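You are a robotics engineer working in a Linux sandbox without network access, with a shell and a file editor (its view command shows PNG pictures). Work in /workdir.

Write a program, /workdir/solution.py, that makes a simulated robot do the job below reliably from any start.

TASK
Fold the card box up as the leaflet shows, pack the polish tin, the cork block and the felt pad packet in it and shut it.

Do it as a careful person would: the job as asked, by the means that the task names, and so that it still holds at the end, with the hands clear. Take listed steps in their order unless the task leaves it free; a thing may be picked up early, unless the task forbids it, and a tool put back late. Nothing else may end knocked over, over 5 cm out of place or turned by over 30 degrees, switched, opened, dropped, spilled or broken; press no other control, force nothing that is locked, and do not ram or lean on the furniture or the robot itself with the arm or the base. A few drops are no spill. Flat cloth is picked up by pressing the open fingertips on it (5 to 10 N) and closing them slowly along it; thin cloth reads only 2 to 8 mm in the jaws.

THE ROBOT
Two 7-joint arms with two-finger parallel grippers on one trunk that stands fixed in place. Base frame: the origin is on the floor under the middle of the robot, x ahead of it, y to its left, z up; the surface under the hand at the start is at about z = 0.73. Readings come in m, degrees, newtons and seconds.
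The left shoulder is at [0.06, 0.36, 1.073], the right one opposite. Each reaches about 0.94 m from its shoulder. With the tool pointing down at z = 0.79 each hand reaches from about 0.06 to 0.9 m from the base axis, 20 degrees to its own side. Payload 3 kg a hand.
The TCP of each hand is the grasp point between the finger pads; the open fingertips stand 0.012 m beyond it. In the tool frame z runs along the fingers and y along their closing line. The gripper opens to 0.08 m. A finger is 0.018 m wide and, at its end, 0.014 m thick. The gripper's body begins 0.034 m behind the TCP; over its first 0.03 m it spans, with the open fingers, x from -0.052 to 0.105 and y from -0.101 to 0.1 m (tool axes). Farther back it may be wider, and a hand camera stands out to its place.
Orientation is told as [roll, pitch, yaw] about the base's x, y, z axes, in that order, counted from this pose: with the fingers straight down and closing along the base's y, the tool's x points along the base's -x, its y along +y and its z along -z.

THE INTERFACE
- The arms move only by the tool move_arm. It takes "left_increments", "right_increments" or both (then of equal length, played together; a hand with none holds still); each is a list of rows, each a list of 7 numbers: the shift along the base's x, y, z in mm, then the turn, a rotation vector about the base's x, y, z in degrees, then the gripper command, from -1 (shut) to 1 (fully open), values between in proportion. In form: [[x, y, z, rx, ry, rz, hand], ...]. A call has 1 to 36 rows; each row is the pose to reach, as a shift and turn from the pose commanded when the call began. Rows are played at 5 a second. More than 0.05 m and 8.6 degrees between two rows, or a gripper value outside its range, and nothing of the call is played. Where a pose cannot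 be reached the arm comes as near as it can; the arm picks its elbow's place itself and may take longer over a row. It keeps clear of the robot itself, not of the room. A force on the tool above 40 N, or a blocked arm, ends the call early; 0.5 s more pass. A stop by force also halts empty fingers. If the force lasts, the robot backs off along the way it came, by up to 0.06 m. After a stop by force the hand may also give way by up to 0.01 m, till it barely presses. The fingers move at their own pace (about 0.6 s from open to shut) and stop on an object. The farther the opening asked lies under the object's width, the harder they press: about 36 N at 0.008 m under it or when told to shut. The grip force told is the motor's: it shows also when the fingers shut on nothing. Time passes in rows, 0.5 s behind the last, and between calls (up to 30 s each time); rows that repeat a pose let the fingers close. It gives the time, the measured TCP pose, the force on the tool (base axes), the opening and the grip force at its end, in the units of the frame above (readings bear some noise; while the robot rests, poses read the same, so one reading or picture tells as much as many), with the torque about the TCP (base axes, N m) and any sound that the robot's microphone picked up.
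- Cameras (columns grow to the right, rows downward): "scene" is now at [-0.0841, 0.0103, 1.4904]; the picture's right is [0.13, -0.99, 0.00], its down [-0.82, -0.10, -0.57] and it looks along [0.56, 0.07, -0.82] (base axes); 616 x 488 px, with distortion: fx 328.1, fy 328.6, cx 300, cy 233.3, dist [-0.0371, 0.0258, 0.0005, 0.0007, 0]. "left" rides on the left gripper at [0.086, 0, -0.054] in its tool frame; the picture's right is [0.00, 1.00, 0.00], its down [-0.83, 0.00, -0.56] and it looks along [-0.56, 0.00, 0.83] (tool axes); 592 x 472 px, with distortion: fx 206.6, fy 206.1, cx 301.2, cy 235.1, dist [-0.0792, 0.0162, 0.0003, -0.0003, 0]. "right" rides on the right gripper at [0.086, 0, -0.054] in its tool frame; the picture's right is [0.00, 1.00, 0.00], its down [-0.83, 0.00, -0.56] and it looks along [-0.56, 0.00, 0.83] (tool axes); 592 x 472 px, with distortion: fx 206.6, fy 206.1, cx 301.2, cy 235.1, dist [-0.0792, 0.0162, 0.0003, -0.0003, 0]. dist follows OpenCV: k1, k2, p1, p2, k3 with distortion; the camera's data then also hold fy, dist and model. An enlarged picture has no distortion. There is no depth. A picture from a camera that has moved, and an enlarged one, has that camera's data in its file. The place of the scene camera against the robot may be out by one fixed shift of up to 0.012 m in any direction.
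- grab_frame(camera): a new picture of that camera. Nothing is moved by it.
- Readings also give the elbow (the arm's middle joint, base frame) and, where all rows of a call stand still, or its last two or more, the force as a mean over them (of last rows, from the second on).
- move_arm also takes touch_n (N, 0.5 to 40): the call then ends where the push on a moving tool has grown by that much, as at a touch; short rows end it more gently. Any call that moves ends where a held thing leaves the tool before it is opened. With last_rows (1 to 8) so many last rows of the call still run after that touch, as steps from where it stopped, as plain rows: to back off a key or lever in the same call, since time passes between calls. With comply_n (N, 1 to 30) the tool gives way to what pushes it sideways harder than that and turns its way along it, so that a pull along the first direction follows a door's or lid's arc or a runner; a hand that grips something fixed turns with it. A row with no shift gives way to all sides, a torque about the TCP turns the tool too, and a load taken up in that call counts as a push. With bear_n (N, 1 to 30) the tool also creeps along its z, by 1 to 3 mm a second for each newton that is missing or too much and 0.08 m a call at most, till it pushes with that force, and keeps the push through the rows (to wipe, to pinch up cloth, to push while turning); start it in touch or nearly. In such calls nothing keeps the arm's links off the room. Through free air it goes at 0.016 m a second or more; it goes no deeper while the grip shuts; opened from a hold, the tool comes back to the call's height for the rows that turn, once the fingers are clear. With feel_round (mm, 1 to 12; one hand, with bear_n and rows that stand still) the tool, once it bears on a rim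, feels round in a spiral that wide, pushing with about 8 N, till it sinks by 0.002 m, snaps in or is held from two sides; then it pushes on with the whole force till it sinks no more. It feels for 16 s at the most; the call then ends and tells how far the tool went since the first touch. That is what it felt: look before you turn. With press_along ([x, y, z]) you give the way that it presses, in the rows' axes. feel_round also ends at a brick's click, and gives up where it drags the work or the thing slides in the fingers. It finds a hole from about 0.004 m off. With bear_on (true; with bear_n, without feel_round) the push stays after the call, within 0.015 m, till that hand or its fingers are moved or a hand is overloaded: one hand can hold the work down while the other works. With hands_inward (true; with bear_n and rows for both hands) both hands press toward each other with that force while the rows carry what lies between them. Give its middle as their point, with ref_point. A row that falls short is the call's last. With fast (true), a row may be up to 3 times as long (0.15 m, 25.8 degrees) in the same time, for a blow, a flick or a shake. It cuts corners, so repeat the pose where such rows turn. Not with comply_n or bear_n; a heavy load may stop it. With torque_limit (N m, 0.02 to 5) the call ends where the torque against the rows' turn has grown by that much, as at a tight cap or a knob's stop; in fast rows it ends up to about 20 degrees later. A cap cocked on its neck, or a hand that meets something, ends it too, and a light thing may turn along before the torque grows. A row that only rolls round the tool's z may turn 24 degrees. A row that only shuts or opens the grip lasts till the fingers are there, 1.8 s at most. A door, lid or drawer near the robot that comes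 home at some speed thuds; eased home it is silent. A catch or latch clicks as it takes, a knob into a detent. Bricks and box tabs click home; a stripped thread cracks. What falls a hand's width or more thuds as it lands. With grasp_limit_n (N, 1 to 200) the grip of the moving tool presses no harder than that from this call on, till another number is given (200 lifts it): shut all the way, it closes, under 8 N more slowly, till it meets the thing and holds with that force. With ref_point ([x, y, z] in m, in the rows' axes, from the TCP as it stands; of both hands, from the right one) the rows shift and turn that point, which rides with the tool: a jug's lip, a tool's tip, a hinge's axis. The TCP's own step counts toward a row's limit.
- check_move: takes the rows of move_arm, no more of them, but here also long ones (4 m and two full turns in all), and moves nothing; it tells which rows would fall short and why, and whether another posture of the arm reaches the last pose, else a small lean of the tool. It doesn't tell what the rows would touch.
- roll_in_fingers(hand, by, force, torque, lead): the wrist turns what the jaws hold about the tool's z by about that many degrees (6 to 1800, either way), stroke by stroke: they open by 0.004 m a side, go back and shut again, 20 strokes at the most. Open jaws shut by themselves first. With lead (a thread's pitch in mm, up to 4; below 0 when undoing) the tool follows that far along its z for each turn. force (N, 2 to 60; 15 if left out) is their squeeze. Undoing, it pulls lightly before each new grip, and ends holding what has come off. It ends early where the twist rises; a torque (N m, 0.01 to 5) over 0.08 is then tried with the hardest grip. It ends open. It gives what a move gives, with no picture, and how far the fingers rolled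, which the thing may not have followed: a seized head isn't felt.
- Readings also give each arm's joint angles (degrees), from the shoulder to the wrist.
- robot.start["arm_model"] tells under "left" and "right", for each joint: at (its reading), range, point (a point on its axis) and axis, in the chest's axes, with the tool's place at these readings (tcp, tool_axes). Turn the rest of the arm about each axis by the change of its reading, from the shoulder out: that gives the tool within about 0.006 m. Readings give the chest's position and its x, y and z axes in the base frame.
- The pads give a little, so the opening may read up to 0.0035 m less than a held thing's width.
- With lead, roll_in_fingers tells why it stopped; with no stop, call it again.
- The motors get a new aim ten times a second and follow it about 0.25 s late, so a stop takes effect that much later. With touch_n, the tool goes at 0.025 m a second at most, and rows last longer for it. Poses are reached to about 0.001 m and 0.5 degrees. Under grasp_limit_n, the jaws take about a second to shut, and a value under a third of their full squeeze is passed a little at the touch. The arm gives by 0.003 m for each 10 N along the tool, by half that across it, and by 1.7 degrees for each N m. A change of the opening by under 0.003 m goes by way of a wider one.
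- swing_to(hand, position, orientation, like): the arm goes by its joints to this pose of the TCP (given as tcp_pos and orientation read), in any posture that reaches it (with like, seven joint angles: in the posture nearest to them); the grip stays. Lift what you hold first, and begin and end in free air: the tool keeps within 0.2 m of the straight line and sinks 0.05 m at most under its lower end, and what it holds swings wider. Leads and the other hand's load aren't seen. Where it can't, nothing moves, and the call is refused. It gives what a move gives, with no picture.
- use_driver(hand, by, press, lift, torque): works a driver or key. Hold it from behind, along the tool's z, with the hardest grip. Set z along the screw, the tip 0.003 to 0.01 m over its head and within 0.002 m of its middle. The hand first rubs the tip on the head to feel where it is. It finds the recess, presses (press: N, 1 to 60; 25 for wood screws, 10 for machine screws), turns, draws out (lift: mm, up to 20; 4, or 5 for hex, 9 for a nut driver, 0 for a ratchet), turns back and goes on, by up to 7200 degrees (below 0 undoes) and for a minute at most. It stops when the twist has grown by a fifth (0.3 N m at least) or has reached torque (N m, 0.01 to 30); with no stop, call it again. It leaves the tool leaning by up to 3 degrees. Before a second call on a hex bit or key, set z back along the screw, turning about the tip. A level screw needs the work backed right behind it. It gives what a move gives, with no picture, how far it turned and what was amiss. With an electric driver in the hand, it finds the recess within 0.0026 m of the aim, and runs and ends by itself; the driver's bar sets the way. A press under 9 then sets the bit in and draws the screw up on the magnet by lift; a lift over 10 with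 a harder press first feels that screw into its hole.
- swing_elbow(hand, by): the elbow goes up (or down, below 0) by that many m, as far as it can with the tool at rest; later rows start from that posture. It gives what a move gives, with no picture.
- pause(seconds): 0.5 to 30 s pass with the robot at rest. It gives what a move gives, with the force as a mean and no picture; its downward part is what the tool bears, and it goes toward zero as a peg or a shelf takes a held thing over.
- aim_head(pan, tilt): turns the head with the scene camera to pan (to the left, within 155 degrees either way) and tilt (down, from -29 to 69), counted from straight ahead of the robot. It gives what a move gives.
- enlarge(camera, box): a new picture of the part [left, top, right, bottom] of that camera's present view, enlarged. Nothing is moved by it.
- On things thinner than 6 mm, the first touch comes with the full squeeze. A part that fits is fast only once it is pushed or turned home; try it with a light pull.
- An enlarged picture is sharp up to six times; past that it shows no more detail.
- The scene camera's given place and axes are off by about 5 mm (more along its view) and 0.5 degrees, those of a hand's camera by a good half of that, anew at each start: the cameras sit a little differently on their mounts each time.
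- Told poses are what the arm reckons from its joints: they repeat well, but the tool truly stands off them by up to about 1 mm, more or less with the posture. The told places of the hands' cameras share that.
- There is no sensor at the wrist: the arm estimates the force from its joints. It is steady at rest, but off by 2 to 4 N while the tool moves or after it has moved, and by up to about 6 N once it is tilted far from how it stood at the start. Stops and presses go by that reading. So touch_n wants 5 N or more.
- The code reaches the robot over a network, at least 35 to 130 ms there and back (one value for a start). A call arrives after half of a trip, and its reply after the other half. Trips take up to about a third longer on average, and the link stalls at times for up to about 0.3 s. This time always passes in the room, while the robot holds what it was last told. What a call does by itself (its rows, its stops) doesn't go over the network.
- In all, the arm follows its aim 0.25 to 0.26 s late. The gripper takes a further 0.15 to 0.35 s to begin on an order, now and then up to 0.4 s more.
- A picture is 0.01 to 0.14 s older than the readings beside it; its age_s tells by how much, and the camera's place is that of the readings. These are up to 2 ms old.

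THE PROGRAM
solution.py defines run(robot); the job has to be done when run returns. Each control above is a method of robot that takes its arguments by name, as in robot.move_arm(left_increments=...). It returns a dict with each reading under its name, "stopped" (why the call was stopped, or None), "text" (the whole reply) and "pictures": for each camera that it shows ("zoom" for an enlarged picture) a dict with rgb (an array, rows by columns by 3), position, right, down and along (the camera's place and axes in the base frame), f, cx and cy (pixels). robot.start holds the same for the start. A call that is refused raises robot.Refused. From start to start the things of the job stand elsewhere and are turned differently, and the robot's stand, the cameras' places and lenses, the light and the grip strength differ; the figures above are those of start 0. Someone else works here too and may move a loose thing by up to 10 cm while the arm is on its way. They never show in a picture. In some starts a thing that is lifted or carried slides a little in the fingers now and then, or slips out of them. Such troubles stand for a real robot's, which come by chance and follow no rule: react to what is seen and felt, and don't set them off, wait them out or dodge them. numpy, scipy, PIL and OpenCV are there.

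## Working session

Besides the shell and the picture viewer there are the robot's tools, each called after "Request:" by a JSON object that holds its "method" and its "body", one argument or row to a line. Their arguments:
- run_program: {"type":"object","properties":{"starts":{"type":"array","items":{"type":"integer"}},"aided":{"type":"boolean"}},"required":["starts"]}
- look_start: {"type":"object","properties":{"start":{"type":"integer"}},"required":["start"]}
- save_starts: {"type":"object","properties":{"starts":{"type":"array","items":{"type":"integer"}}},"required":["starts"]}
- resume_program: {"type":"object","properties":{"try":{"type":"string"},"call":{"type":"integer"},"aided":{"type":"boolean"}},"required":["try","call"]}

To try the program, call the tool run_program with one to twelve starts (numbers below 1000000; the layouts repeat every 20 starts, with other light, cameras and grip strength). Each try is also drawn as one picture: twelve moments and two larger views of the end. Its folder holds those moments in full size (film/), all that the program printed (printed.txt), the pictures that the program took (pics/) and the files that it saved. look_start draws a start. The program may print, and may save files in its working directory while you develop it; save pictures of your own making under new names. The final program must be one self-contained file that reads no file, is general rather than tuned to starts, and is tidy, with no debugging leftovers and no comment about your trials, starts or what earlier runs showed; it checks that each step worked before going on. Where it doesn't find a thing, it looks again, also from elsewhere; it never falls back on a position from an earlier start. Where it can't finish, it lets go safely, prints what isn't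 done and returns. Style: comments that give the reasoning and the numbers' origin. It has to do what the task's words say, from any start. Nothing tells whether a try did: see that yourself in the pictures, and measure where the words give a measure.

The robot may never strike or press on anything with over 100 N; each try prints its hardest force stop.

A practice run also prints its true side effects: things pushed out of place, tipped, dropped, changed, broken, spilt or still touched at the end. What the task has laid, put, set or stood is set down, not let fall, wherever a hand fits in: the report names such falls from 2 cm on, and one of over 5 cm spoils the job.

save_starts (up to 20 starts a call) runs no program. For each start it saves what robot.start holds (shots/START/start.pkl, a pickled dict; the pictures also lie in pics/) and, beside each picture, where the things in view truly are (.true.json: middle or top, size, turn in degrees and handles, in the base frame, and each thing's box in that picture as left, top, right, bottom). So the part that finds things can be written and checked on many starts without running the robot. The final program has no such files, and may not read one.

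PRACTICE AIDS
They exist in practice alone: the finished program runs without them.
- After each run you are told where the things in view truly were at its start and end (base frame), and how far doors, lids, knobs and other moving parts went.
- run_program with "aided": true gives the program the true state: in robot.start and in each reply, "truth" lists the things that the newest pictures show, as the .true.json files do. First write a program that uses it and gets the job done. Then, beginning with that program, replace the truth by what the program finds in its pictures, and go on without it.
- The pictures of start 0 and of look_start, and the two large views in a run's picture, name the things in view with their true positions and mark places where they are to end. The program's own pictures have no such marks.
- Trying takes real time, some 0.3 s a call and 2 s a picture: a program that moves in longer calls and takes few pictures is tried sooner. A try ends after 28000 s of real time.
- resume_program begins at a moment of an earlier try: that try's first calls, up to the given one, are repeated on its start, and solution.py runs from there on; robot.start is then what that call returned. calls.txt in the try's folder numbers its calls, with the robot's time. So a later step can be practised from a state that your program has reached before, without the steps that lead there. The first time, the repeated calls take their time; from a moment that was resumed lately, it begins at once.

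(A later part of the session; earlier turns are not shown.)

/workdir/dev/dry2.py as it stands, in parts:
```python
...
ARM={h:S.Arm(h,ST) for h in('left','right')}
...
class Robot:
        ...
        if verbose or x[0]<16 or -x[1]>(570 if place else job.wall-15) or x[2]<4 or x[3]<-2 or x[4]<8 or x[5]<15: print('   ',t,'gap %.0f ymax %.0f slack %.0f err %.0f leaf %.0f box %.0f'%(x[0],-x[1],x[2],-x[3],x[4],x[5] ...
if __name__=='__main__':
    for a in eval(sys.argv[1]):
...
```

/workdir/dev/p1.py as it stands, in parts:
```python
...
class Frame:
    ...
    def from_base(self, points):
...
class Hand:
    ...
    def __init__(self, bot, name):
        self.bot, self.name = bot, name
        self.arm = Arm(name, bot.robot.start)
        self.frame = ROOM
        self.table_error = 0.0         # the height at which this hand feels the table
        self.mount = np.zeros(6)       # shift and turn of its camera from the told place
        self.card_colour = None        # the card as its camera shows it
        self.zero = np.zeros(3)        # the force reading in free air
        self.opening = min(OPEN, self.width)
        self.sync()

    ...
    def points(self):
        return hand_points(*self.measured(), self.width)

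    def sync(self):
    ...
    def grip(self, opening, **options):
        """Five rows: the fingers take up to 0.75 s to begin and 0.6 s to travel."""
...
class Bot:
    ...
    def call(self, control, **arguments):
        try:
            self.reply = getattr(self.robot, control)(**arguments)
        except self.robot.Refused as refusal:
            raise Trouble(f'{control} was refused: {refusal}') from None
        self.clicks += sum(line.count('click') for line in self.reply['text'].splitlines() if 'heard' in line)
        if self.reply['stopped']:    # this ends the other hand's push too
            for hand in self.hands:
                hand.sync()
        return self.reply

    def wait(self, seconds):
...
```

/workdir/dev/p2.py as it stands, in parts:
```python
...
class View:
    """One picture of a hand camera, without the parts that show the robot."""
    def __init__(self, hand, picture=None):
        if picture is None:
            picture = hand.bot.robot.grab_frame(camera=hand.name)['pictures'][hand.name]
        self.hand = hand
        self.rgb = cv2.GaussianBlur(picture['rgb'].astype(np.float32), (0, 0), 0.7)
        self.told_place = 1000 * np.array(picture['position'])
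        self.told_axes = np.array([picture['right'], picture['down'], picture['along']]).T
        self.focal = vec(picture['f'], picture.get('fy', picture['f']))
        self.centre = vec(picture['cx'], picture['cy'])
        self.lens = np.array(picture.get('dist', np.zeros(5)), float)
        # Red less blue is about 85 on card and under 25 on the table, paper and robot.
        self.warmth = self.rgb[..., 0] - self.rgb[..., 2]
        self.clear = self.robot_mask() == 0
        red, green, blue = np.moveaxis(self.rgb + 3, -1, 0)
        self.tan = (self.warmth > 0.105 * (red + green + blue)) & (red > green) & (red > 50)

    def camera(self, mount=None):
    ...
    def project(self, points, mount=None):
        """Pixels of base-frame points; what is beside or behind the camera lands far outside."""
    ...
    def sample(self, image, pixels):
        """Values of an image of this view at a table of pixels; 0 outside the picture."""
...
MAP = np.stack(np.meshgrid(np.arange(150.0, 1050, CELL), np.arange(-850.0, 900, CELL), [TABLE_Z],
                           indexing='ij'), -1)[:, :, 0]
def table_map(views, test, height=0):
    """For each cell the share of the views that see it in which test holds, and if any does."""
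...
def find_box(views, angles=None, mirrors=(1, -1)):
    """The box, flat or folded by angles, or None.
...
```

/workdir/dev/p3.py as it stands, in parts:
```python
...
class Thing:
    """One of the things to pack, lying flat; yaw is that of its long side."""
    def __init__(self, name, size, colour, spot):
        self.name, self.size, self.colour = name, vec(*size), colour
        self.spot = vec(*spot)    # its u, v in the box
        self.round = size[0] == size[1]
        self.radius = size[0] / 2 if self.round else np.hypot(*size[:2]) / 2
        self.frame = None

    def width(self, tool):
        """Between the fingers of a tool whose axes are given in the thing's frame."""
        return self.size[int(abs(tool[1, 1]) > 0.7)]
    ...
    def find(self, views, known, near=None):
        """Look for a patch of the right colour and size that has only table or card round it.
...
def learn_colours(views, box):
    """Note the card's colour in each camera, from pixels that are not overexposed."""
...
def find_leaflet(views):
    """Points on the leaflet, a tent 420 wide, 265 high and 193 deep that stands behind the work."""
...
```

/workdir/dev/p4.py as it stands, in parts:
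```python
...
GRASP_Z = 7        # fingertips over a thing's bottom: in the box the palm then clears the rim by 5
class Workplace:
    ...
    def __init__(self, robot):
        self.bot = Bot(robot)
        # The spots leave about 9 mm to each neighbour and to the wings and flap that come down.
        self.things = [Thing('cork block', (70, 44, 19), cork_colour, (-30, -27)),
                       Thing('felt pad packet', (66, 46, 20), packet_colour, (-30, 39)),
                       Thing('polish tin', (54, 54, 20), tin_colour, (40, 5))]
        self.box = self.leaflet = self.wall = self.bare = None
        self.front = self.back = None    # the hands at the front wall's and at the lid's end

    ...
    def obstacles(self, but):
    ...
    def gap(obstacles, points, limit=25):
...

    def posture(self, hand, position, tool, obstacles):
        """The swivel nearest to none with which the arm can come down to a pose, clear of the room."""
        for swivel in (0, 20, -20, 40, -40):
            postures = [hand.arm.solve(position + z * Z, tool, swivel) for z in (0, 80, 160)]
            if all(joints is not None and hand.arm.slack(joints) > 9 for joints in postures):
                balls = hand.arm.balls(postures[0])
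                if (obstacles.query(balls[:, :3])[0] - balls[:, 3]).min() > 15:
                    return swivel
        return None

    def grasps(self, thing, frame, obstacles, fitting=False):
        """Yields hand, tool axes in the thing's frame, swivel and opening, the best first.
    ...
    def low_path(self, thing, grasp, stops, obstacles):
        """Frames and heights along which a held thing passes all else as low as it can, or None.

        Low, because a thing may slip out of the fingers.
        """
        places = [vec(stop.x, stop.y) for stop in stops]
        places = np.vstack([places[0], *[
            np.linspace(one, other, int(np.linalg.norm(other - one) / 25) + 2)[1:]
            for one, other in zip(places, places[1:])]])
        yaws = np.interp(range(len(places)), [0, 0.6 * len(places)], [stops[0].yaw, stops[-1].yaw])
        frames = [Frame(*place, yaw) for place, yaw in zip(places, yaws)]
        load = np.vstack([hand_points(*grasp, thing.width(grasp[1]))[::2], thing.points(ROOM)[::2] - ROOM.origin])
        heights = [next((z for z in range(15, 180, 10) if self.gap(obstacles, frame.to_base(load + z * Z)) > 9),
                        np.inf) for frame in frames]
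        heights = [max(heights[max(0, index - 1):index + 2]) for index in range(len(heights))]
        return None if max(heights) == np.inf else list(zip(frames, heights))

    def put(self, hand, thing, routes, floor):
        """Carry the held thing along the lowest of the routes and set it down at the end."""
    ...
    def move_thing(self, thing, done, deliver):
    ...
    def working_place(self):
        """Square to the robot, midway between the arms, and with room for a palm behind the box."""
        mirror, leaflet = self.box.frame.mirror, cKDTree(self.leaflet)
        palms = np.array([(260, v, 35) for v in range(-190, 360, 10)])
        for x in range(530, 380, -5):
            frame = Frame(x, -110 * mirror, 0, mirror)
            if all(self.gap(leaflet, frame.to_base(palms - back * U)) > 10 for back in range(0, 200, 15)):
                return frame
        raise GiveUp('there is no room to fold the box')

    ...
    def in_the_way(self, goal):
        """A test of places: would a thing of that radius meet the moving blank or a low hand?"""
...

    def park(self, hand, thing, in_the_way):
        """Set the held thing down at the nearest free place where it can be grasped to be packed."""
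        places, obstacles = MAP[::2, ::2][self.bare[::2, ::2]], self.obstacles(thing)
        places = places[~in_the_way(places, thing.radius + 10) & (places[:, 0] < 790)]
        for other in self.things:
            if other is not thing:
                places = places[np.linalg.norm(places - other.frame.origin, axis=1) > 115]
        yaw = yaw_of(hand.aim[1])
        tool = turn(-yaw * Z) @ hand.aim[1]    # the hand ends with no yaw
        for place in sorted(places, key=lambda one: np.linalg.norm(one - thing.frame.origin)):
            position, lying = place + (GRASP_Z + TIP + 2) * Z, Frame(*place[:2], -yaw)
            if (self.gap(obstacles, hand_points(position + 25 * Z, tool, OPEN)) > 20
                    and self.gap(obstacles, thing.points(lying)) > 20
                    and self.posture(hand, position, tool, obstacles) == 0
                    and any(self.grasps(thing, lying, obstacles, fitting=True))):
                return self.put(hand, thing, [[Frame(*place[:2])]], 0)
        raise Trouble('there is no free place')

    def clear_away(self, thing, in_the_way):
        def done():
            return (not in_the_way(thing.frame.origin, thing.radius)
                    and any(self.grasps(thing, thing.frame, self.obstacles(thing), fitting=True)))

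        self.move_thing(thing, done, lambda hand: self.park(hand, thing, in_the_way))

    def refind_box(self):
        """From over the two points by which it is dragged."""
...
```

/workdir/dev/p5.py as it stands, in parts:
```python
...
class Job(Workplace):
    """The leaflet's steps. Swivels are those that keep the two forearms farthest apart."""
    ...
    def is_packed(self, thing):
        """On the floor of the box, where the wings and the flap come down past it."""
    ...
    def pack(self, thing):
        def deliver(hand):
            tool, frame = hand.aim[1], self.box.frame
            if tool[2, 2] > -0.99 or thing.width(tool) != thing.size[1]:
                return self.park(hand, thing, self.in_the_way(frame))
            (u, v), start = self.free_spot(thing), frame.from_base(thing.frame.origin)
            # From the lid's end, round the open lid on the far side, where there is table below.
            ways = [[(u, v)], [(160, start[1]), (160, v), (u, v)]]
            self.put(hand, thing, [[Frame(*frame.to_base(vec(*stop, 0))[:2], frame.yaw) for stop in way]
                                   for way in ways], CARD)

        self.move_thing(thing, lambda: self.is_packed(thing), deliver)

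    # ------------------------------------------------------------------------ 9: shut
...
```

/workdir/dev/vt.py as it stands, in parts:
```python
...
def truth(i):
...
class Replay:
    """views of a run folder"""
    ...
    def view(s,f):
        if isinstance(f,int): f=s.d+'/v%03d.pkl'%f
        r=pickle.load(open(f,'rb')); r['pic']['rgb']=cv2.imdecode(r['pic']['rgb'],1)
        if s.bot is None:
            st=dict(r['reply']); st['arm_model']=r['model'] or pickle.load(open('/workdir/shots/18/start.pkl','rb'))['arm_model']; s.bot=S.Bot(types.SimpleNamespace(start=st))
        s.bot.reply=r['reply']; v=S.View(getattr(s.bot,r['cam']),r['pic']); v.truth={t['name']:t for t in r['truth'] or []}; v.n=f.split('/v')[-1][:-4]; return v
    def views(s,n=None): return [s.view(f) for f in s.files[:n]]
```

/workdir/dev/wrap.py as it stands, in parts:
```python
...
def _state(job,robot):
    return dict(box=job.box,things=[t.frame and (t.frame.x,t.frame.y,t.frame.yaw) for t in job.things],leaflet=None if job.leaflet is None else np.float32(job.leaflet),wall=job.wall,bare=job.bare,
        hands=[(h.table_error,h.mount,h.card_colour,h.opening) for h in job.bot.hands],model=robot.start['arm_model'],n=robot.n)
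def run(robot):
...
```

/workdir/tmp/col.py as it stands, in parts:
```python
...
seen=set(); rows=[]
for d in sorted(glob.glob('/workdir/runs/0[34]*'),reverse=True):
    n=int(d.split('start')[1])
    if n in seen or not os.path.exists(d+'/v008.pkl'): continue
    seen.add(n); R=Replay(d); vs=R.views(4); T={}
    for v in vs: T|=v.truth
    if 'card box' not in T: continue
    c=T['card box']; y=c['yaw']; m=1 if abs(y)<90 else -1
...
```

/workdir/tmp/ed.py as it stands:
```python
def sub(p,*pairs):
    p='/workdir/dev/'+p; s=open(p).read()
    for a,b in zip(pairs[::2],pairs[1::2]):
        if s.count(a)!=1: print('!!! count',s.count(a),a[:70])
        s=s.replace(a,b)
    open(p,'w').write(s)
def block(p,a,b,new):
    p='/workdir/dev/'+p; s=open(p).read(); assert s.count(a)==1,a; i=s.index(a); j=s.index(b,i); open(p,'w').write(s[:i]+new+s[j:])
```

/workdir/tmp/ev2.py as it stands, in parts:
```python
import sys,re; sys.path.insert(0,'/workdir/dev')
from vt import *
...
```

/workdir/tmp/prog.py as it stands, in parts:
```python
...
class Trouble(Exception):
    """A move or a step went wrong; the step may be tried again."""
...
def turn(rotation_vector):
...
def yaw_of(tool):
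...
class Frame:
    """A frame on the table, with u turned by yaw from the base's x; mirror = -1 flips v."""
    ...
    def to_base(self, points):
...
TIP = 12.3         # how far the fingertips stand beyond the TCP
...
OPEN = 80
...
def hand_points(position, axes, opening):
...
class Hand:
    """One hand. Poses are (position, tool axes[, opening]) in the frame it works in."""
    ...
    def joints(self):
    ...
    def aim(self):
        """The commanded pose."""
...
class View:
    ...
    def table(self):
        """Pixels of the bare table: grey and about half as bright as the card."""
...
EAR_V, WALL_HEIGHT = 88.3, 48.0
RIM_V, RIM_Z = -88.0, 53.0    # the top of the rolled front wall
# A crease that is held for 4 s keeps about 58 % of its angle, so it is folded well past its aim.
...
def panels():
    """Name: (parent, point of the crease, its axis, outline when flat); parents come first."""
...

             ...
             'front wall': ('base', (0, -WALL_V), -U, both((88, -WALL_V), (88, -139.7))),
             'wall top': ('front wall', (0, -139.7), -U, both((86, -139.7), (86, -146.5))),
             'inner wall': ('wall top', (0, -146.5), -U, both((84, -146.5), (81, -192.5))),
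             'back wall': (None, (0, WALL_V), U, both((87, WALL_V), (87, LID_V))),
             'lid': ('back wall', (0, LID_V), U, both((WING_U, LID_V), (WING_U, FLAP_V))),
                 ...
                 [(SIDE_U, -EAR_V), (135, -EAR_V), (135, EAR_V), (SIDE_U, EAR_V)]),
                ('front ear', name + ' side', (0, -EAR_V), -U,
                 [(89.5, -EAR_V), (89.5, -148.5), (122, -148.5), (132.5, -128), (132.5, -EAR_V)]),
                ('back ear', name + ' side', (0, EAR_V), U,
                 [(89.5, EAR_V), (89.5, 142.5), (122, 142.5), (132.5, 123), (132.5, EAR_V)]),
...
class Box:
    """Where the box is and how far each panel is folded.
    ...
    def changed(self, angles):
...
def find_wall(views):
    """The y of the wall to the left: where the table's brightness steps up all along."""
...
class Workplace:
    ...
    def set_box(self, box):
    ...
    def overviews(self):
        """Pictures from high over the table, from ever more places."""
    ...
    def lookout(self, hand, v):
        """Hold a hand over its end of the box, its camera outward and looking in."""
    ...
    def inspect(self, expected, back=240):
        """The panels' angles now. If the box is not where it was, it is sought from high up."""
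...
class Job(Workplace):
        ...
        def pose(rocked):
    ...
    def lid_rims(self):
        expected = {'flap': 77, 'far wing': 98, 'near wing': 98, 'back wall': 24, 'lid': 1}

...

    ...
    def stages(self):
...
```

View /workdir/tmp/m.png

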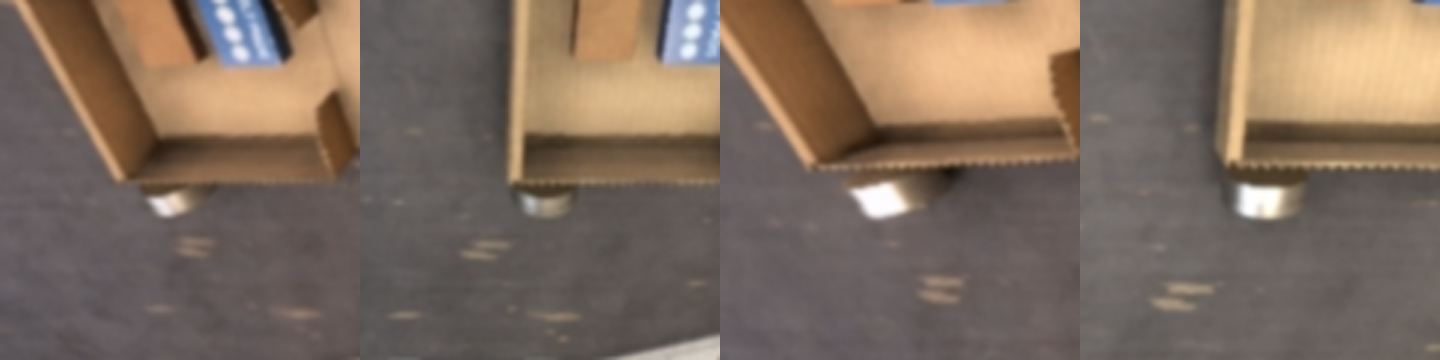

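```bash
cd /workdir && python3 - <<'P'
import sys; sys.path.insert(0,'tmp')
from ed import *
sub('p1.py',"""        self.card_colour = None        # the card as its camera shows it
""","""        self.grey = None               # the table's tint as its camera shows it
        self.card_colour = None        # and the card's colour
""")
sub('p2.py',"""        red, green, blue = np.moveaxis(self.rgb + 3, -1, 0)
        self.tan = (self.warmth > 0.105 * (red + green + blue)) & (red > green) & (red > 50)
""","""        if hand.grey is None:
            hand.grey = self.table_tint()
        # With the table made grey, red less blue is 0.12 of the sum on card, and red 1.13 of green.
        red, green, blue = np.moveaxis((self.rgb + 3) / hand.grey, -1, 0)
        red = np.where(self.rgb[..., 0] > 245, np.maximum(red, 1.13 * green), red)    # overexposed
        self.tan = (red - blue > 0.07 * (red + green + blue)) & (red > green) & (self.rgb[..., 0] > 47)

    def table_tint(self):
        \"\"\"From the darker half of what lies ahead of the robot: card and paper are brighter.\"\"\"
        pixels = self.project(MAP[60:120, 90:250])
        colours = self.sample(self.rgb + 3, pixels)[self.sample(self.clear, pixels) > 0.99]
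        colours = colours[colours[:, 1] <= np.median(colours[:, 1])]
        return np.median(colours / colours[:, 1:2], axis=0)
""")
sub('p3.py',"""        self.frame = None

    def width""","""        self.frame = None
        self.set_down = True      # or else it has fallen to where it is

    def width""")
sub('p4.py',"""                    return hand
                hand.grip(opening)""","""                    thing.set_down = False
                    return hand
                hand.grip(opening)""","""        hand.sync()
        meant = thing.frame""","""        hand.sync()
        thing.set_down = True
        meant = thing.frame""")
sub('p5.py',"""        self.move_thing(thing, lambda: self.is_packed(thing), deliver)
""","""        def done():
            # What has fallen into the box is taken up and set down, if the fingers fit round it.
            return self.is_packed(thing) and (
                thing.set_down or not any(self.grasps(thing, thing.frame, self.obstacles(thing))))

        self.move_thing(thing, done, deliver)
""")
P
sed -i "s/hands=\[(h.table_error,h.mount,h.card_colour,h.opening) for h in job.bot.hands\],/&grey=[h.grey for h in job.bot.hands],/; s/^        for h,x in zip(job.bot.hands,st\['hands'\]): h.table_error.*/&\n        for h,x in zip(job.bot.hands,st.get('grey',[])): h.grey=x/" dev/wrap.py
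python3 - <<'P'
s=open('/workdir/dev/vt.py').read()
s=s.replace("""        s.bot.reply=r['reply']; v=""","""            if len(s.files)>3 and int(s.files[1].split('/v')[-1][:-4])<9: s.views(2)
        s.bot.reply=r['reply']; v=""")
open('/workdir/dev/vt.py','w').write(s)
P
cat > tmp/ev3.py <<'P'
# survey accuracy on all runs
import sys; sys.path.insert(0,'/workdir/dev')
from vt import *
import os
from multiprocessing import Pool
cv2.setNumThreads(1)
def f(d):
    R=Replay(d); vs=R.views(4); T={}
    for v in vs: T|=v.truth
    b=S.find_box(vs); 
    if b is None: return d[14:]+' NO BOX'
    if 'card box' not in T: return ''
    c=T['card box']; e=np.array([b.frame.x-1000*c['centre'][0],b.frame.y-1000*c['centre'][1],(b.frame.yaw-c['yaw']+90)%180-90])
    card,seen=S.table_map(vs,S.View.card); P=b.frame.from_base(S.MAP); ins=(abs(P[...,0])<75)&(P[...,1]>-70)&(P[...,1]<300); out=(S.cKDTree(b.points()[:,:2]).query(S.MAP[...,:2],distance_upper_bound=99)[0]); out=(out>15)&(out<60)
    S.learn_colours(vs,b); lf=S.find_leaflet(vs); j=S.Job.__new__(S.Job); th=[S.Thing('cork block',(70,44,19),S.cork_colour,(0,0)),S.Thing('felt pad packet',(66,46,20),S.packet_colour,(0,0)),S.Thing('polish tin',(54,54,20),S.tin_colour,(0,0))]
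    te=[np.hypot(t.frame.x-1000*T[t.name]['centre'][0],t.frame.y-1000*T[t.name]['centre'][1]) if t.find(vs,[lf]) and t.name in T else 99 for t in th]
    s='%s %s n%d in %.2f out %.2f things %s grey %s'%(d[14:],e,b.support,card[ins].mean(),card[out].mean(),np.round(te),[np.round(100*h.grey[::2]) for h in R.bot.hands])
    return s if abs(e[:2]).max()>6 or abs(e[2])>1 or card[ins].mean()<.98 or card[out].mean()>.08 or max(te)>12 or int(d.split('start')[1]) in(30,38,42) else ''
seen={}
for d in sorted(glob.glob('/workdir/runs/0[34]*')):
    if os.path.exists(d+'/v008.pkl'): seen[int(d.split('start')[1])]=d
with Pool(4) as p: print(len(seen),'\n'.join(x for x in p.map(f,seen.values()) if x))
P
python3 tmp/ev3.py; python3 tmp/ev2.py 7 041 044 | grep -v " 5 .*/9[0-9] WAS"
```

```text
32 040_start5 [-5.  -6.9  0.4] n540 in 1.00 out 0.00 things [5. 5. 6.] grey [array([109.,  92.], dtype=float32), array([109.,  93.], dtype=float32)]
041_start38 [-1.9  1.5  0.2] n809 in 1.00 out 0.01 things [1. 6. 2.] grey [array([106., 101.], dtype=float32), array([100., 103.], dtype=float32)]
044_start30 [-1.6  3.   0.2] n819 in 1.00 out 0.02 things [4. 7. 4.] grey [array([103.,  90.], dtype=float32), array([ 98., 101.], dtype=float32)]
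044_start42 [-4.4 -7.3 -1. ] n477 in 1.00 out 0.02 things [6. 8. 8.] grey [array([113.,  93.], dtype=float32), array([115.,  91.], dtype=float32)]
148 looks
041_start20 8 274 n299 o0.99 68/76 100/99 97/98 16/999 12/10 WAS 68 99 97 16 12
041_start22 7 249 n217 o0.96 13/999 15/34 WAS 12 16
041_start22 7 264 n235 o0.98 7/999 19/30 WAS 7 19
041_start34 5 229 n428 o0.99 51/52 79/58 3/29 WAS 51 79 3
```

```bash
cd /workdir; cat > tmp/lay.py <<'P'
import sys; sys.path.insert(0,'/workdir/dev')
from vt import *
import os
from multiprocessing import Pool
cv2.setNumThreads(1)
def f(i):
    d=[d for d in sorted(glob.glob('/workdir/runs/0[34]*')) if os.path.exists(d+'/v008.pkl') and int(d.split('start')[1])%20==i][-1]
    R=Replay(d); vs=R.views(4); T=truth(i)
    for v in vs: T|=v.truth
    b=S.find_box(vs); S.learn_colours(vs,b); lf=S.find_leaflet(vs); c=lambda n:(round(1000*T[n]['centre'][0]),round(1000*T[n]['centre'][1]),round(T[n]['yaw']))
    share,seen=S.table_map(vs,lambda v:v.table()|v.card())
    return dict(i=i,box=c('card box'),tin=c('polish tin'),cork=c('cork block'),felt=c('felt pad packet'),leaf=c('leaflet'),wall=int(S.find_wall(vs)),lf=lf,ok=(share>.7)&seen)
with Pool(4) as p: L=p.map(f,range(20))
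pickle.dump(L,open('/workdir/tmp/layouts.pkl','wb'))
for l in L: print(*[str(l[k]).replace(' ','') for k in('i','box','tin','cork','felt','leaf','wall')],int(S.MAP[...,1][l['ok']&(abs(S.MAP[...,0]-l['box'][0])<30)].min()))
P
python3 tmp/lay.py
```

```text
multiprocessing.pool.RemoteTraceback: 
"""
Traceback (most recent call last):
  File "/workdir/tmp/lay.py", line 12, in f
    return dict(i=i,box=c('card box'),tin=c('polish tin'),cork=c('cork block'),felt=c('felt pad packet'),leaf=c('leaflet'),wall=int(S.find_wall(vs)),lf=lf,ok=(share>.7)&seen)
                                                                                                              ~^^^^^^^^^^^
  File "/workdir/tmp/lay.py", line 10, in <lambda>
    b=S.find_box(vs); S.learn_colours(vs,b); lf=S.find_leaflet(vs); c=lambda n:(round(1000*T[n]['centre'][0]),round(1000*T[n]['centre'][1]),round(T[n]['yaw']))
                                                                                           ~^^^
KeyError: 'leaflet'
"""

The above exception was the direct cause of the following exception:

Traceback (most recent call last):
  File "/workdir/tmp/lay.py", line 13, in <module>
    with Pool(4) as p: L=p.map(f,range(20))
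                         ~~~~~^^^^^^^^^^^^^
KeyError: 'leaflet'
```

```bash
cd /workdir && sed -i "s/leaf=c('leaflet')/leaf=c('leaflet') if 'leaflet' in T else None,foot=(int(lf[lf[:,2]<735][:,0].min()),int(lf[:,1].mean()))/; s/'leaf','wall'/'leaf','foot','wall'/" tmp/lay.py && python3 tmp/lay.py
```

```text
0 (466,-38,-1) (607,-302,137) (368,-333,13) (453,500,62) (818,144,-107) (657,140) 640 -850
1 (619,207,172) (764,-220,79) (659,-213,84) (587,492,114) None (853,20) 695 -850
2 (624,66,12) (788,-149,-154) (675,-195,176) (622,607,67) None (861,2) 735 -850
3 (663,166,136) (759,-364,7) (691,-82,-74) (696,508,81) None (840,34) 700 -850
4 (484,-104,14) (305,-280,47) (416,-376,-132) (428,382,178) (763,69,-95) (647,62) 645 -850
5 (418,-78,10) (473,-332,-46) (675,-256,-119) (550,378,74) (769,60,-86) (661,55) 595 -850
6 (549,36,-175) (398,-281,103) (441,-440,-145) (419,342,-155) (823,77,-70) (656,72) 650 -850
7 (607,-49,12) (553,-336,38) (620,-426,32) (653,343,-75) None (750,58) 600 -850
8 (583,-83,-11) (458,-388,-171) (392,-180,84) (630,411,-66) (860,164,-73) (703,161) 645 -850
9 (615,16,-3) (522,-345,100) (689,-266,-52) (489,360,45) None (791,73) 705 -850
10 (698,-103,28) (643,-447,-117) (519,-258,85) (642,358,-94) None (859,2) 655 -850
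11 (567,-139,-10) (474,-445,-56) (409,-342,37) (510,328,123) None (759,-108) 550 -850
12 (444,16,-28) (578,-310,-164) (362,-335,-143) (538,483,-113) None (691,19) 645 -850
13 (551,177,-46) (500,-187,-35) (620,-238,-67) (574,555,-102) None (728,31) 750 -850
14 (585,-96,18) (547,-355,42) (601,-500,160) (622,309,10) None (810,-145) 605 -850
15 (655,-27,-2) (492,-199,37) (659,-299,-94) (797,466,-39) None (800,-140) 600 -850
16 (634,-103,35) (512,-365,27) (742,-363,-115) (676,331,121) None (790,103) 650 -850
17 (530,-98,20) (411,-440,-147) (584,-385,122) (566,355,58) (822,-79,-91) (726,-85) 600 -850
18 (617,-29,1) (541,-353,129) (659,-320,30) (550,424,58) (875,50,-80) (746,47) 655 -850
19 (491,88,11) (547,-174,-131) (423,-269,8) (666,395,-17) (845,130,-94) (734,128) 750 -850
```

```bash
cd /workdir && cat > dev/mc.py <<'P'
# random layouts through the planner (fake vision): mc.py first last [fold]
import sys,io,contextlib; sys.path.insert(0,'/workdir/dev')
from dry2 import *
from multiprocessing import Pool
cv2.setNumThreads(1)
L=pickle.load(open('/workdir/tmp/layouts.pkl','rb'))
FOLD={'flap':76,'far wing':98,'near wing':98,'back wall':23,'lid':-1,'front wall':90,'wall top':90,'inner wall':90,**{f'{e} {p}':90 for e in('far','near') for p in('side','front ear','back ear')}}
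def make(seed,job):
    g=np.random.default_rng(seed); l=L[seed%20]; dx=g.uniform(-15,15); lf=l['lf']+[dx,g.uniform(-60,60),0]; foot=l['foot'][0]+dx; edge=min(l[k][0] for k in('tin','cork','felt'))-55+dx; edge=min(edge,foot-330); tree=S.cKDTree(lf)
    while 1:
        m=-1 if g.random()<.25 else 1; yaw=g.uniform(-46,46); f=S.Frame(0,0,yaw,m); mid=f.to_base([0,80,0])
        b=S.Box(S.Frame(g.uniform(edge+120,foot-90)-mid[0],g.uniform(-50,230)-mid[1],yaw,m)); P=b.points()
        if tree.query(P[::5])[0].min()>15 and P[:,0].min()>edge-10 and P[:,1].max()<l['wall']-80 and b.frame.x<710: break
    obs=[lf,P]
    for t in job.things:
        for k in range(2000):
            y=g.uniform(300,min(620,l['wall']-110)) if 'felt' in t.name else g.uniform(-500,-80)
            t.frame=S.Frame(g.uniform(edge+45,min(800,edge+390)),y,0 if t.round else g.uniform(-90,90))
            if S.cKDTree(np.vstack(obs)).query(t.points()[::3],distance_upper_bound=30)[0].min()>20: break
        else: return make(seed+100000,job)
        obs.append(t.points())
    job.leaflet,job.wall=lf,l['wall']; job.set_box(b)
    ok=l['ok']|(S.cKDTree(S.Box(S.Frame(*l['box'])).points()[:,:2]).query(S.MAP[...,:2])[0]<0)
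    for t in job.things: ok=ok&(np.linalg.norm(S.MAP-t.frame.origin,axis=2)>40)
    job.bare=(cv2.erode(np.uint8(ok),np.ones((15,15)))>0)&(S.MAP[...,0]>=min([t.frame.x for t in job.things]+[b.frame.x-60]))
    return 'box %d,%d,%d,%d foot %d wall %d '%(b.frame.x,b.frame.y,yaw,m,foot,l['wall'])+' '.join('%s %d,%d,%d'%(t.name[:4],t.frame.x,t.frame.y,t.frame.yaw) for t in job.things)
def one(seed):
    r=Robot(); job=S.Job(r); r.job=job; r.stage='s'; desc=make(seed,job)
    def find(t,*a,**k): fr=inspect.stack(0)[1]; r.held=t.width(fr.frame.f_locals['tool']) if fr.function=='take' else 0; return True
    def fitted(b,*a,**k): b.support=999; return b
    def look(expected,back=240): job.lookout(job.back,back); job.lookout(job.front,-130); job.set_box(job.box.changed(expected)); return job.box.angles
    S.View=lambda h:None; S.Thing.find=find; S.find_box=lambda v,*a:job.box; S.Box.fitted=fitted; job.inspect=look; S.Hand.force=property(force)
    rep=r.reply; r.reply=lambda:rep()|{'left_grasp_force':0,'right_grasp_force':0}
    next(job.overviews()); job.set_box(job.box); out=io.StringIO(); bad=[]
    with contextlib.redirect_stdout(out):
        try:
            for k,(name,stage) in enumerate(job.stages()):
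                r.stage='%d'%k
                if k==0: continue
                if len(sys.argv)<4 and k==8: job.set_box(job.box.changed(FOLD)); job.inspect({},280)
                if len(sys.argv)>3 or k==1 or 9<=k<=12: stage()
        except (S.GiveUp,S.Trouble) as e: bad.append('FAILED %s: %s'%(name,e))
    bad+=sorted(set(out.getvalue().splitlines()))[:2]
    for t,x in r.table().items():
        if t.startswith('8:') and '*' in t: continue
        w=[n+' %.0f'%v for n,v,c in(('gap',x[0],x[0]<0),('wall',job.wall+x[1],-x[1]>job.wall),('slack',x[2],x[2]<1),('err',-x[3],x[3]<-3),('leaf',x[4],x[4]<4),('box',x[5],x[5]<8)) if c]
        if w: bad.append(t+' '+' '.join(w))
    return '%d %s\n    %s'%(seed,desc,' | '.join(bad)) if bad else ''
if __name__=='__main__':
    seeds=eval(sys.argv[1])
    with Pool(int(sys.argv[2])) as p:
        for o in p.imap(one,seeds):
            if o: print(o,flush=True)
P
nproc; time OMP_NUM_THREADS=1 OPENBLAS_NUM_THREADS=1 timeout 560 python3 dev/mc.py "range(60)" 4 > tmp/mc.txt 2>&1; cut -c1-260 tmp/mc.txt | head -60
```

```text
2
13 box 579,-96,-8,1 foot 738 wall 750 cork 791,-173,6 felt 796,535,-84 poli 787,-248,0
    FAILED making room: the cork block could not be moved | Moving the cork block: there is no room to grasp the cork block
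30 box 678,111,-10,-1 foot 851 wall 655 cork 579,-362,-69 felt 771,502,23 poli 786,-431,0
    9:pack/deliver/put slack 0 err 163 | 10:pack/take/rest slack 0 err 223
31 box 614,-118,-2,1 foot 771 wall 550 cork 471,-478,86 felt 614,342,87 poli 446,-321,0
    1:clear_away/park/put wall -12
41 box 690,228,6,-1 foot 866 wall 695 cork 767,-394,47 felt 703,545,69 poli 672,-344,0
    9:pack/deliver/put slack 0 err 163 | 10:pack/take/rest slack 0 err 223
44 box 505,199,-14,-1 foot 635 wall 645 cork 346,-417,62 felt 548,460,-38 poli 550,-438,0
    FAILED making room: there is no room to fold the box
50 box 659,104,5,-1 foot 867 wall 655 cork 549,-447,87 felt 769,441,-87 poli 717,-343,0
    9:pack/deliver/put slack 0 err 168 | 10:pack/take/rest slack 0 err 224
55 box 675,233,-24,-1 foot 809 wall 600 cork 596,-293,18 felt 606,486,-12 poli 586,-489,0
    9:pack/deliver/put slack 0 err 163 | 10:pack/take/rest slack 0 err 223
real	1m15.100s
user	2m27.815s
sys	0m0.486s
```

```bash
cd /workdir && cat > tmp/d30.py <<'P'
import sys; sys.path.insert(0,'/workdir/dev'); seed=int(sys.argv[1]); stg=sys.argv[2]; sys.argv=sys.argv[:1]
import mc; from mc import *
note=Robot.note
def n2(s,err,swing=0):
    note(s,err,swing)
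    if s.stage==stg and ('put' in s.tag or 'take' in s.tag): print(s.tag,*[(h[0],s.pose[h][0].round(),round(S.yaw_of(s.pose[h][1])),s.q[h].round()) for h in ARM if s.pose[h][0][2]<1000],round(err),file=sys.stderr)
Robot.note=n2
print(one(seed)); print(ARM['right'].range.T)
P
python3 tmp/d30.py 30 9 2>&1 | sed 's/array//g; s/  */ /g' | cut -c1-150 | tail -26; python3 dev/dry2.py "[(365,-110,0,1),(380,-110,0,1),(365,110,0,-1)]"
```

```text
9:pack/deliver/put ('r', ([ 690., -416., 764.]), 0, ([ -5., 42., 0., 106., -0., 32., -5.])) 0
9:pack/deliver/put ('r', ([ 690., -344., 764.]), 0, ([ 1., 41., 0., 107., -1., 32., 2.])) 0
9:pack/deliver/put ('r', ([ 690., -272., 764.]), 0, ([ 7., 42., 1., 106., -1., 32., 9.])) 0
9:pack/deliver/put ('r', ([ 690., -224., 814.]), 0, ([ 11., 37., 1., 105., -1., 38., 13.])) 0
9:pack/deliver/put ('r', ([ 690., -152., 814.]), 0, ([ 17., 40., 2., 100., -2., 40., 19.])) 0
9:pack/deliver/put ('r', ([690., -79., 784.]), 0, ([22., 47., 2., 92., -2., 41., 25.])) 0
9:pack/deliver/put ('r', ([690., -7., 764.]), 0, ([28., 55., 2., 81., -3., 45., 31.])) 0
9:pack/deliver/put ('r', ([690., 65., 764.]), 0, ([32., 63., 2., 65., -3., 52., 35.])) 0
9:pack/deliver/put ('r', ([690., 137., 764.]), 0, ([38., 87., 2., 20., -2., 73., 38.])) 4
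9:pack/deliver/put ('r', ([642., 137., 814.]), 0, ([ 41., 99., 2., 6., -2., 100., 40.])) 142
9:pack/deliver/put ('r', ([595., 137., 814.]), 0, ([ 43., 99., 2., 6., -1., 113., 42.])) 147
9:pack/deliver/put ('r', ([571., 137., 814.]), 0, ([ 45., 99., 2., 6., -1., 120., 43.])) 146
9:pack/deliver/put ('r', ([524., 137., 764.]), 0, ([ 48., 99., 2., 6., -1., 128., 45.])) 107
9:pack/deliver/put ('r', ([500., 137., 764.]), 0, ([ 49., 99., 2., 6., -1., 131., 46.])) 99
9:pack/deliver/put ('r', ([500., 137., 764.]), 0, ([ 49., 99., 2., 6., -1., 132., 47.])) 103
9:pack/deliver/put ('r', ([500., 137., 761.]), 0, ([ 50., 99., 1., 6., -2., 132., 47.])) 103
9:pack/deliver/put ('r', ([500., 137., 749.]), 0, ([ 50., 99., 1., 6., -2., 131., 47.])) 97
9:pack/deliver/put ('r', ([500., 137., 749.]), 0, ([ 50., 99., 1., 6., -2., 131., 47.])) 97
9:pack/deliver/put ('r', ([500., 137., 749.]), 0, ([ 50., 99., 1., 6., -2., 131., 47.])) 96
9:pack/deliver/put ('r', ([500., 137., 749.]), 0, ([ 50., 99., 1., 6., -2., 131., 47.])) 96
9:pack/deliver/put ('r', ([500., 137., 777.]), 0, ([ 50., 99., 1., 6., -2., 133., 47.])) 109
9:pack/deliver/put ('r', ([500., 137., 860.]), 0, ([ 49., 99., 1., 6., -2., 142., 47.])) 163
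30 box 678,111,-10,-1 foot 851 wall 655 cork 579,-362,-69 felt 771,502,23 poli 786,-431,0
 9:pack/deliver/put slack 0 err 163 | 10:pack/take/rest slack 0 err 223
[[-164. -99. -164. 6. -164. -33. -209.]
 [ 164. 99. 164. 174. 164. 179. 119.]]
(365, -110, 0, 1)
  t 429 calls 201 ymax 578
    3:side gap 56 ymax 480 slack 3 err 0 leaf 2238 box 99
    4:ears* gap 217 ymax 469 slack 2 err -0 leaf 2277 box 99
    4:ears/hold_base* gap 115 ymax 480 slack 2 err -0 leaf 2260 box 99
    4:ears/hold_base gap 135 ymax 479 slack 2 err 0 leaf 2253 box 99
    4:ears gap 25 ymax 480 slack 1 err 0 leaf 2128 box 99
    5:raise_front* gap 228 ymax 469 slack 1 err -0 leaf 2276 box 99
    5:raise_front/hold_base* gap 88 ymax 480 slack 1 err -0 leaf 2220 box 91
    5:raise_front/hold_base gap 156 ymax 480 slack 1 err 0 leaf 2208 box 99
    5:raise_front gap 86 ymax 480 slack 1 err 0 leaf 2208 box 99
    5:roll_front* gap 232 ymax 469 slack 2 err -0 leaf 2277 box 81
    5:roll_front/hold_base* gap 196 ymax 480 slack 2 err -0 leaf 2220 box 91
    5:roll_front/hold_base gap 211 ymax 480 slack 2 err 0 leaf 2208 box 99
    5:roll_front gap 19 ymax 480 slack 4 err 0 leaf 2208 box 99
    6:ears gap -2 ymax 480 slack 9 err 0 leaf 2120 box 99
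    8:press_lid* gap 195 ymax 556 slack 3 err -0 leaf 2261 box 59
    8:press_lid gap 131 ymax 556 slack 3 err 0 leaf 2254 box 99
    8:wing* gap 64 ymax 541 slack 0 err -0 leaf 2215 box 0
    8:wing gap 19 ymax 468 slack 0 err 0 leaf 2112 box 99
    8:lid_flap* gap 64 ymax 473 slack 2 err -0 leaf 2254 box 3
    8:lid_flap gap 1 ymax 578 slack 8 err 0 leaf 2246 box 99
    8: gap 157 ymax 570 slack 8 err 0 leaf 2254 box 99
(380, -110, 0, 1)
  t 429 calls 201 ymax 568
    4:ears gap 33 ymax 480 slack 2 err 0 leaf 2113 box 99
    5:raise_front* gap 223 ymax 469 slack 4 err -0 leaf 2262 box 99
    5:raise_front/hold_base* gap 88 ymax 480 slack 4 err -0 leaf 2205 box 91
    5:raise_front/hold_base gap 156 ymax 480 slack 4 err 0 leaf 2193 box 99
    5:raise_front gap 88 ymax 480 slack 4 err 0 leaf 2193 box 99
    6:ears gap 10 ymax 480 slack 11 err 0 leaf 2105 box 99
    8:wing* gap 69 ymax 532 slack 2 err -0 leaf 2200 box 1
    8:wing gap 21 ymax 479 slack 2 err 0 leaf 2101 box 99
    8:lid_flap* gap 71 ymax 476 slack 4 err -0 leaf 2239 box 3
    8:lid_flap gap 8 ymax 568 slack 11 err 0 leaf 2231 box 99
(365, 110, 0, -1)
  t 429 calls 201 ymax 527
    3:side gap 56 ymax 476 slack 3 err 0 leaf 2239 box 99
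    4:ears* gap 217 ymax 495 slack 2 err -0 leaf 2274 box 99
    4:ears/hold_base* gap 115 ymax 483 slack 2 err -0 leaf 2258 box 99
    4:ears/hold_base gap 135 ymax 483 slack 2 err 0 leaf 2254 box 99
    4:ears gap 25 ymax 480 slack 1 err 0 leaf 2136 box 99
    5:raise_front* gap 228 ymax 514 slack 1 err -0 leaf 2274 box 99
    5:raise_front/hold_base* gap 88 ymax 514 slack 1 err -0 leaf 2221 box 88
    5:raise_front/hold_base gap 156 ymax 514 slack 1 err 0 leaf 2209 box 99
    5:raise_front gap 86 ymax 521 slack 1 err 0 leaf 2209 box 99
    5:roll_front* gap 232 ymax 527 slack 2 err -0 leaf 2274 box 80
    5:roll_front/hold_base* gap 196 ymax 527 slack 2 err -0 leaf 2221 box 88
    5:roll_front/hold_base gap 211 ymax 527 slack 2 err 0 leaf 2209 box 99
    5:roll_front gap 19 ymax 527 slack 4 err 0 leaf 2209 box 99
    6:ears gap -2 ymax 478 slack 9 err 0 leaf 2119 box 99
    8:press_lid* gap 195 ymax 499 slack 3 err -0 leaf 2266 box 58
    8:press_lid gap 131 ymax 480 slack 3 err 0 leaf 2253 box 99
    8:wing* gap 64 ymax 471 slack 0 err -0 leaf 2206 box 0
    8:wing gap 19 ymax 471 slack 0 err 0 leaf 2107 box 99
    8:lid_flap* gap 64 ymax 471 slack 2 err -0 leaf 2249 box 3
    8:lid_flap gap 1 ymax 471 slack 8 err 0 leaf 2238 box 99
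```

```bash
cd /workdir && python3 - <<'P'
import sys; sys.path.insert(0,'tmp')
from ed import *
sub('p5.py',"[(160, start[1]), (160, v), (u, v)]]","[(160, start[1]), (160, 60), (u, v)]]")
sub('p4.py',"range(530, 380, -5)","range(530, 355, -5)")
P
time OMP_NUM_THREADS=1 OPENBLAS_NUM_THREADS=1 timeout 570 python3 dev/mc.py "[30,41,44,50,55]+list(range(60,400))" 2 > tmp/mc.txt 2>&1; cut -c1-200 tmp/mc.txt | sed 's/Moving the //; s/making room: //' | head -70
```

```text
71 box 523,-115,12,1 foot 751 wall 550 cork 670,-483,-22 felt 620,343,73 poli 579,-412,0
    1:clear_away/park/put wall -4
100 box 500,37,-19,1 foot 667 wall 640 cork 552,-248,89 felt 705,529,-19 poli 665,-364,0
    FAILED packing the felt pad packet: the felt pad packet could not be moved | felt pad packet: there is no way to carry the felt pad packet
111 box 629,242,-23,-1 foot 748 wall 550 cork 469,-167,10 felt 474,389,0 poli 419,-299,0
    FAILED the felt pad packet could not be moved | felt pad packet: there is no free place
164 box 480,113,-3,1 foot 634 wall 645 cork 407,-340,-21 felt 538,518,-16 poli 292,-400,0
    1:clear_away/take* gap -10
171 box 522,111,-19,1 foot 747 wall 550 cork 652,-395,28 felt 392,364,-50 poli 561,-245,0
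    felt pad packet: there is no free place | Moving the felt pad packet: there is no way to carry the felt pad packet | 1:clear_away/take* gap -42
real	9m30.014s
user	0m0.407s
sys	0m0.068s
```

```bash
cd /workdir && python3 - <<'P'
import sys; sys.path.insert(0,'tmp')
from ed import *
sub('mc.py',"    while 1:\n","    wall=g.uniform(545,760); lf=lf+[0,wall-600+g.uniform(-140,100)-lf[:,1].mean(),0]; tree=S.cKDTree(lf); l=l|dict(wall=wall)\n    for k in range(300):\n",
"g.uniform(-50,230)-mid[1]","wall-g.uniform(515,695)-mid[1]","and b.frame.x<710: break\n","and b.frame.x<710: break\n    else: return make(seed+100001,job)\n",
"g.uniform(300,min(620,l['wall']-110)) if 'felt' in t.name else g.uniform(-500,-80)","wall-g.uniform(115,390) if 'felt' in t.name else wall-g.uniform(780,1110)",
"    ok=l['ok']|(S.cKDTree(S.Box(S.Frame(*l['box'])).points()[:,:2]).query(S.MAP[...,:2])[0]<0)\n",
"    ok=(S.MAP[...,1]<wall)&(S.MAP[...,1]>wall-1190)&(S.MAP[...,0]<edge+600)&(S.cKDTree(lf[:,:2]).query(S.MAP[...,:2],distance_upper_bound=30)[0]>10)\n",
"m=-1 if g.random()<.25","m=-1 if g.random()<.35")
block('p4.py',"    def park(self","    def clear_away",'''    def park(self, hand, thing, in_the_way):
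        """Set the held thing down at the nearest free place where it can be grasped to be packed."""
        places, obstacles = MAP[::2, ::2][self.bare[::2, ::2]], self.obstacles(thing)
        places = places[~in_the_way(places, thing.radius + 10) & (places[:, 0] < 790)]
        for other in self.things:
            if other is not thing:
                places = places[np.linalg.norm(places - other.frame.origin, axis=1) > 115]
        places = sorted(places, key=lambda one: np.linalg.norm(one - thing.frame.origin))
        held = yaw_of(hand.aim[1])
        for yaw in (0, 90, -90):    # of the hand; its palm is long, and the wall may be near
            tool = turn((yaw - held) * Z) @ hand.aim[1]
            for place in places:
                position, lying = place + (GRASP_Z + TIP + 2) * Z, Frame(*place[:2], yaw - held)
                if (self.gap(obstacles, hand_points(position + 25 * Z, tool, OPEN)) > 20
                        and self.gap(obstacles, thing.points(lying)) > 20
                        and self.posture(hand, position, tool, obstacles, [hand.joints[2]]) is not None
                        and any(self.grasps(thing, lying, obstacles, fitting=True))):
                    return self.put(hand, thing, [[Frame(*place[:2], yaw)]], 0)
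        raise Trouble('there is no free place')

''')
sub('p4.py',"def posture(self, hand, position, tool, obstacles):","def posture(self, hand, position, tool, obstacles, swivels=(0, 20, -20, 40, -40)):",
'''"""The swivel nearest to none with which''','''"""The first swivel with which''',"        for swivel in (0, 20, -20, 40, -40):\n","        for swivel in swivels:\n",
"""        yaws = np.interp(range(len(places)), [0, 0.6 * len(places)], [stops[0].yaw, stops[-1].yaw])
""","""        yaws = np.interp(np.linspace(0, 1, len(places)), [0.1, 0.65], [stops[0].yaw, stops[-1].yaw])
""","""        heights = [next((z for z in range(15, 180, 10) if self.gap(obstacles, frame.to_base(load + z * Z)) > 9),
                        np.inf) for frame in frames]
""","""        # It keeps 9 clear, but a grasp may begin with less.
        heights = [next((z for z in range(15, 180, 10)
                         if self.gap(obstacles, frame.to_base(load + z * Z)) > min(9, 3 + 2 * index)), np.inf)
                   for index, frame in enumerate(frames)]
""")
P
time OMP_NUM_THREADS=1 OPENBLAS_NUM_THREADS=1 timeout 570 python3 dev/mc.py "range(200)" 2 > tmp/mc.txt 2>&1; cut -c1-200 tmp/mc.txt | sed 's/Moving the //; s/making room: //' | head -70
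```

```text
66 box 508,106,12,-1 foot 668 wall 560 cork 707,-438,30 felt 716,237,59 poli 605,-494,0
    10:pack/take* leaf 3 | 10:pack/take leaf 2 | 10:pack/deliver/put leaf 2
160 box 486,-1,-3,1 foot 658 wall 621 cork 699,-237,-68 felt 686,403,35 poli 651,-400,0
    9:pack/take leaf 4
real	4m1.787s
user	7m58.649s
sys	0m1.066s
```

```bash
cd /workdir; time OMP_NUM_THREADS=1 OPENBLAS_NUM_THREADS=1 timeout 570 python3 dev/mc.py "range(200,280)" 2 fold > tmp/mc.txt 2>&1; cut -c1-230 tmp/mc.txt | sed 's/ cork .*//' | paste - - | head -40
```

```text
214 box 676,-163,15,1 foot 797 wall 555	    1:clear_away/park/put wall -1
275 box 643,70,-16,-1 foot 812 wall 551	    13:shut/hold_rim wall -7 | 13:shut* wall -7 | 13:shut wall -7
real	3m35.741s
user	7m6.443s
sys	0m1.114s
```

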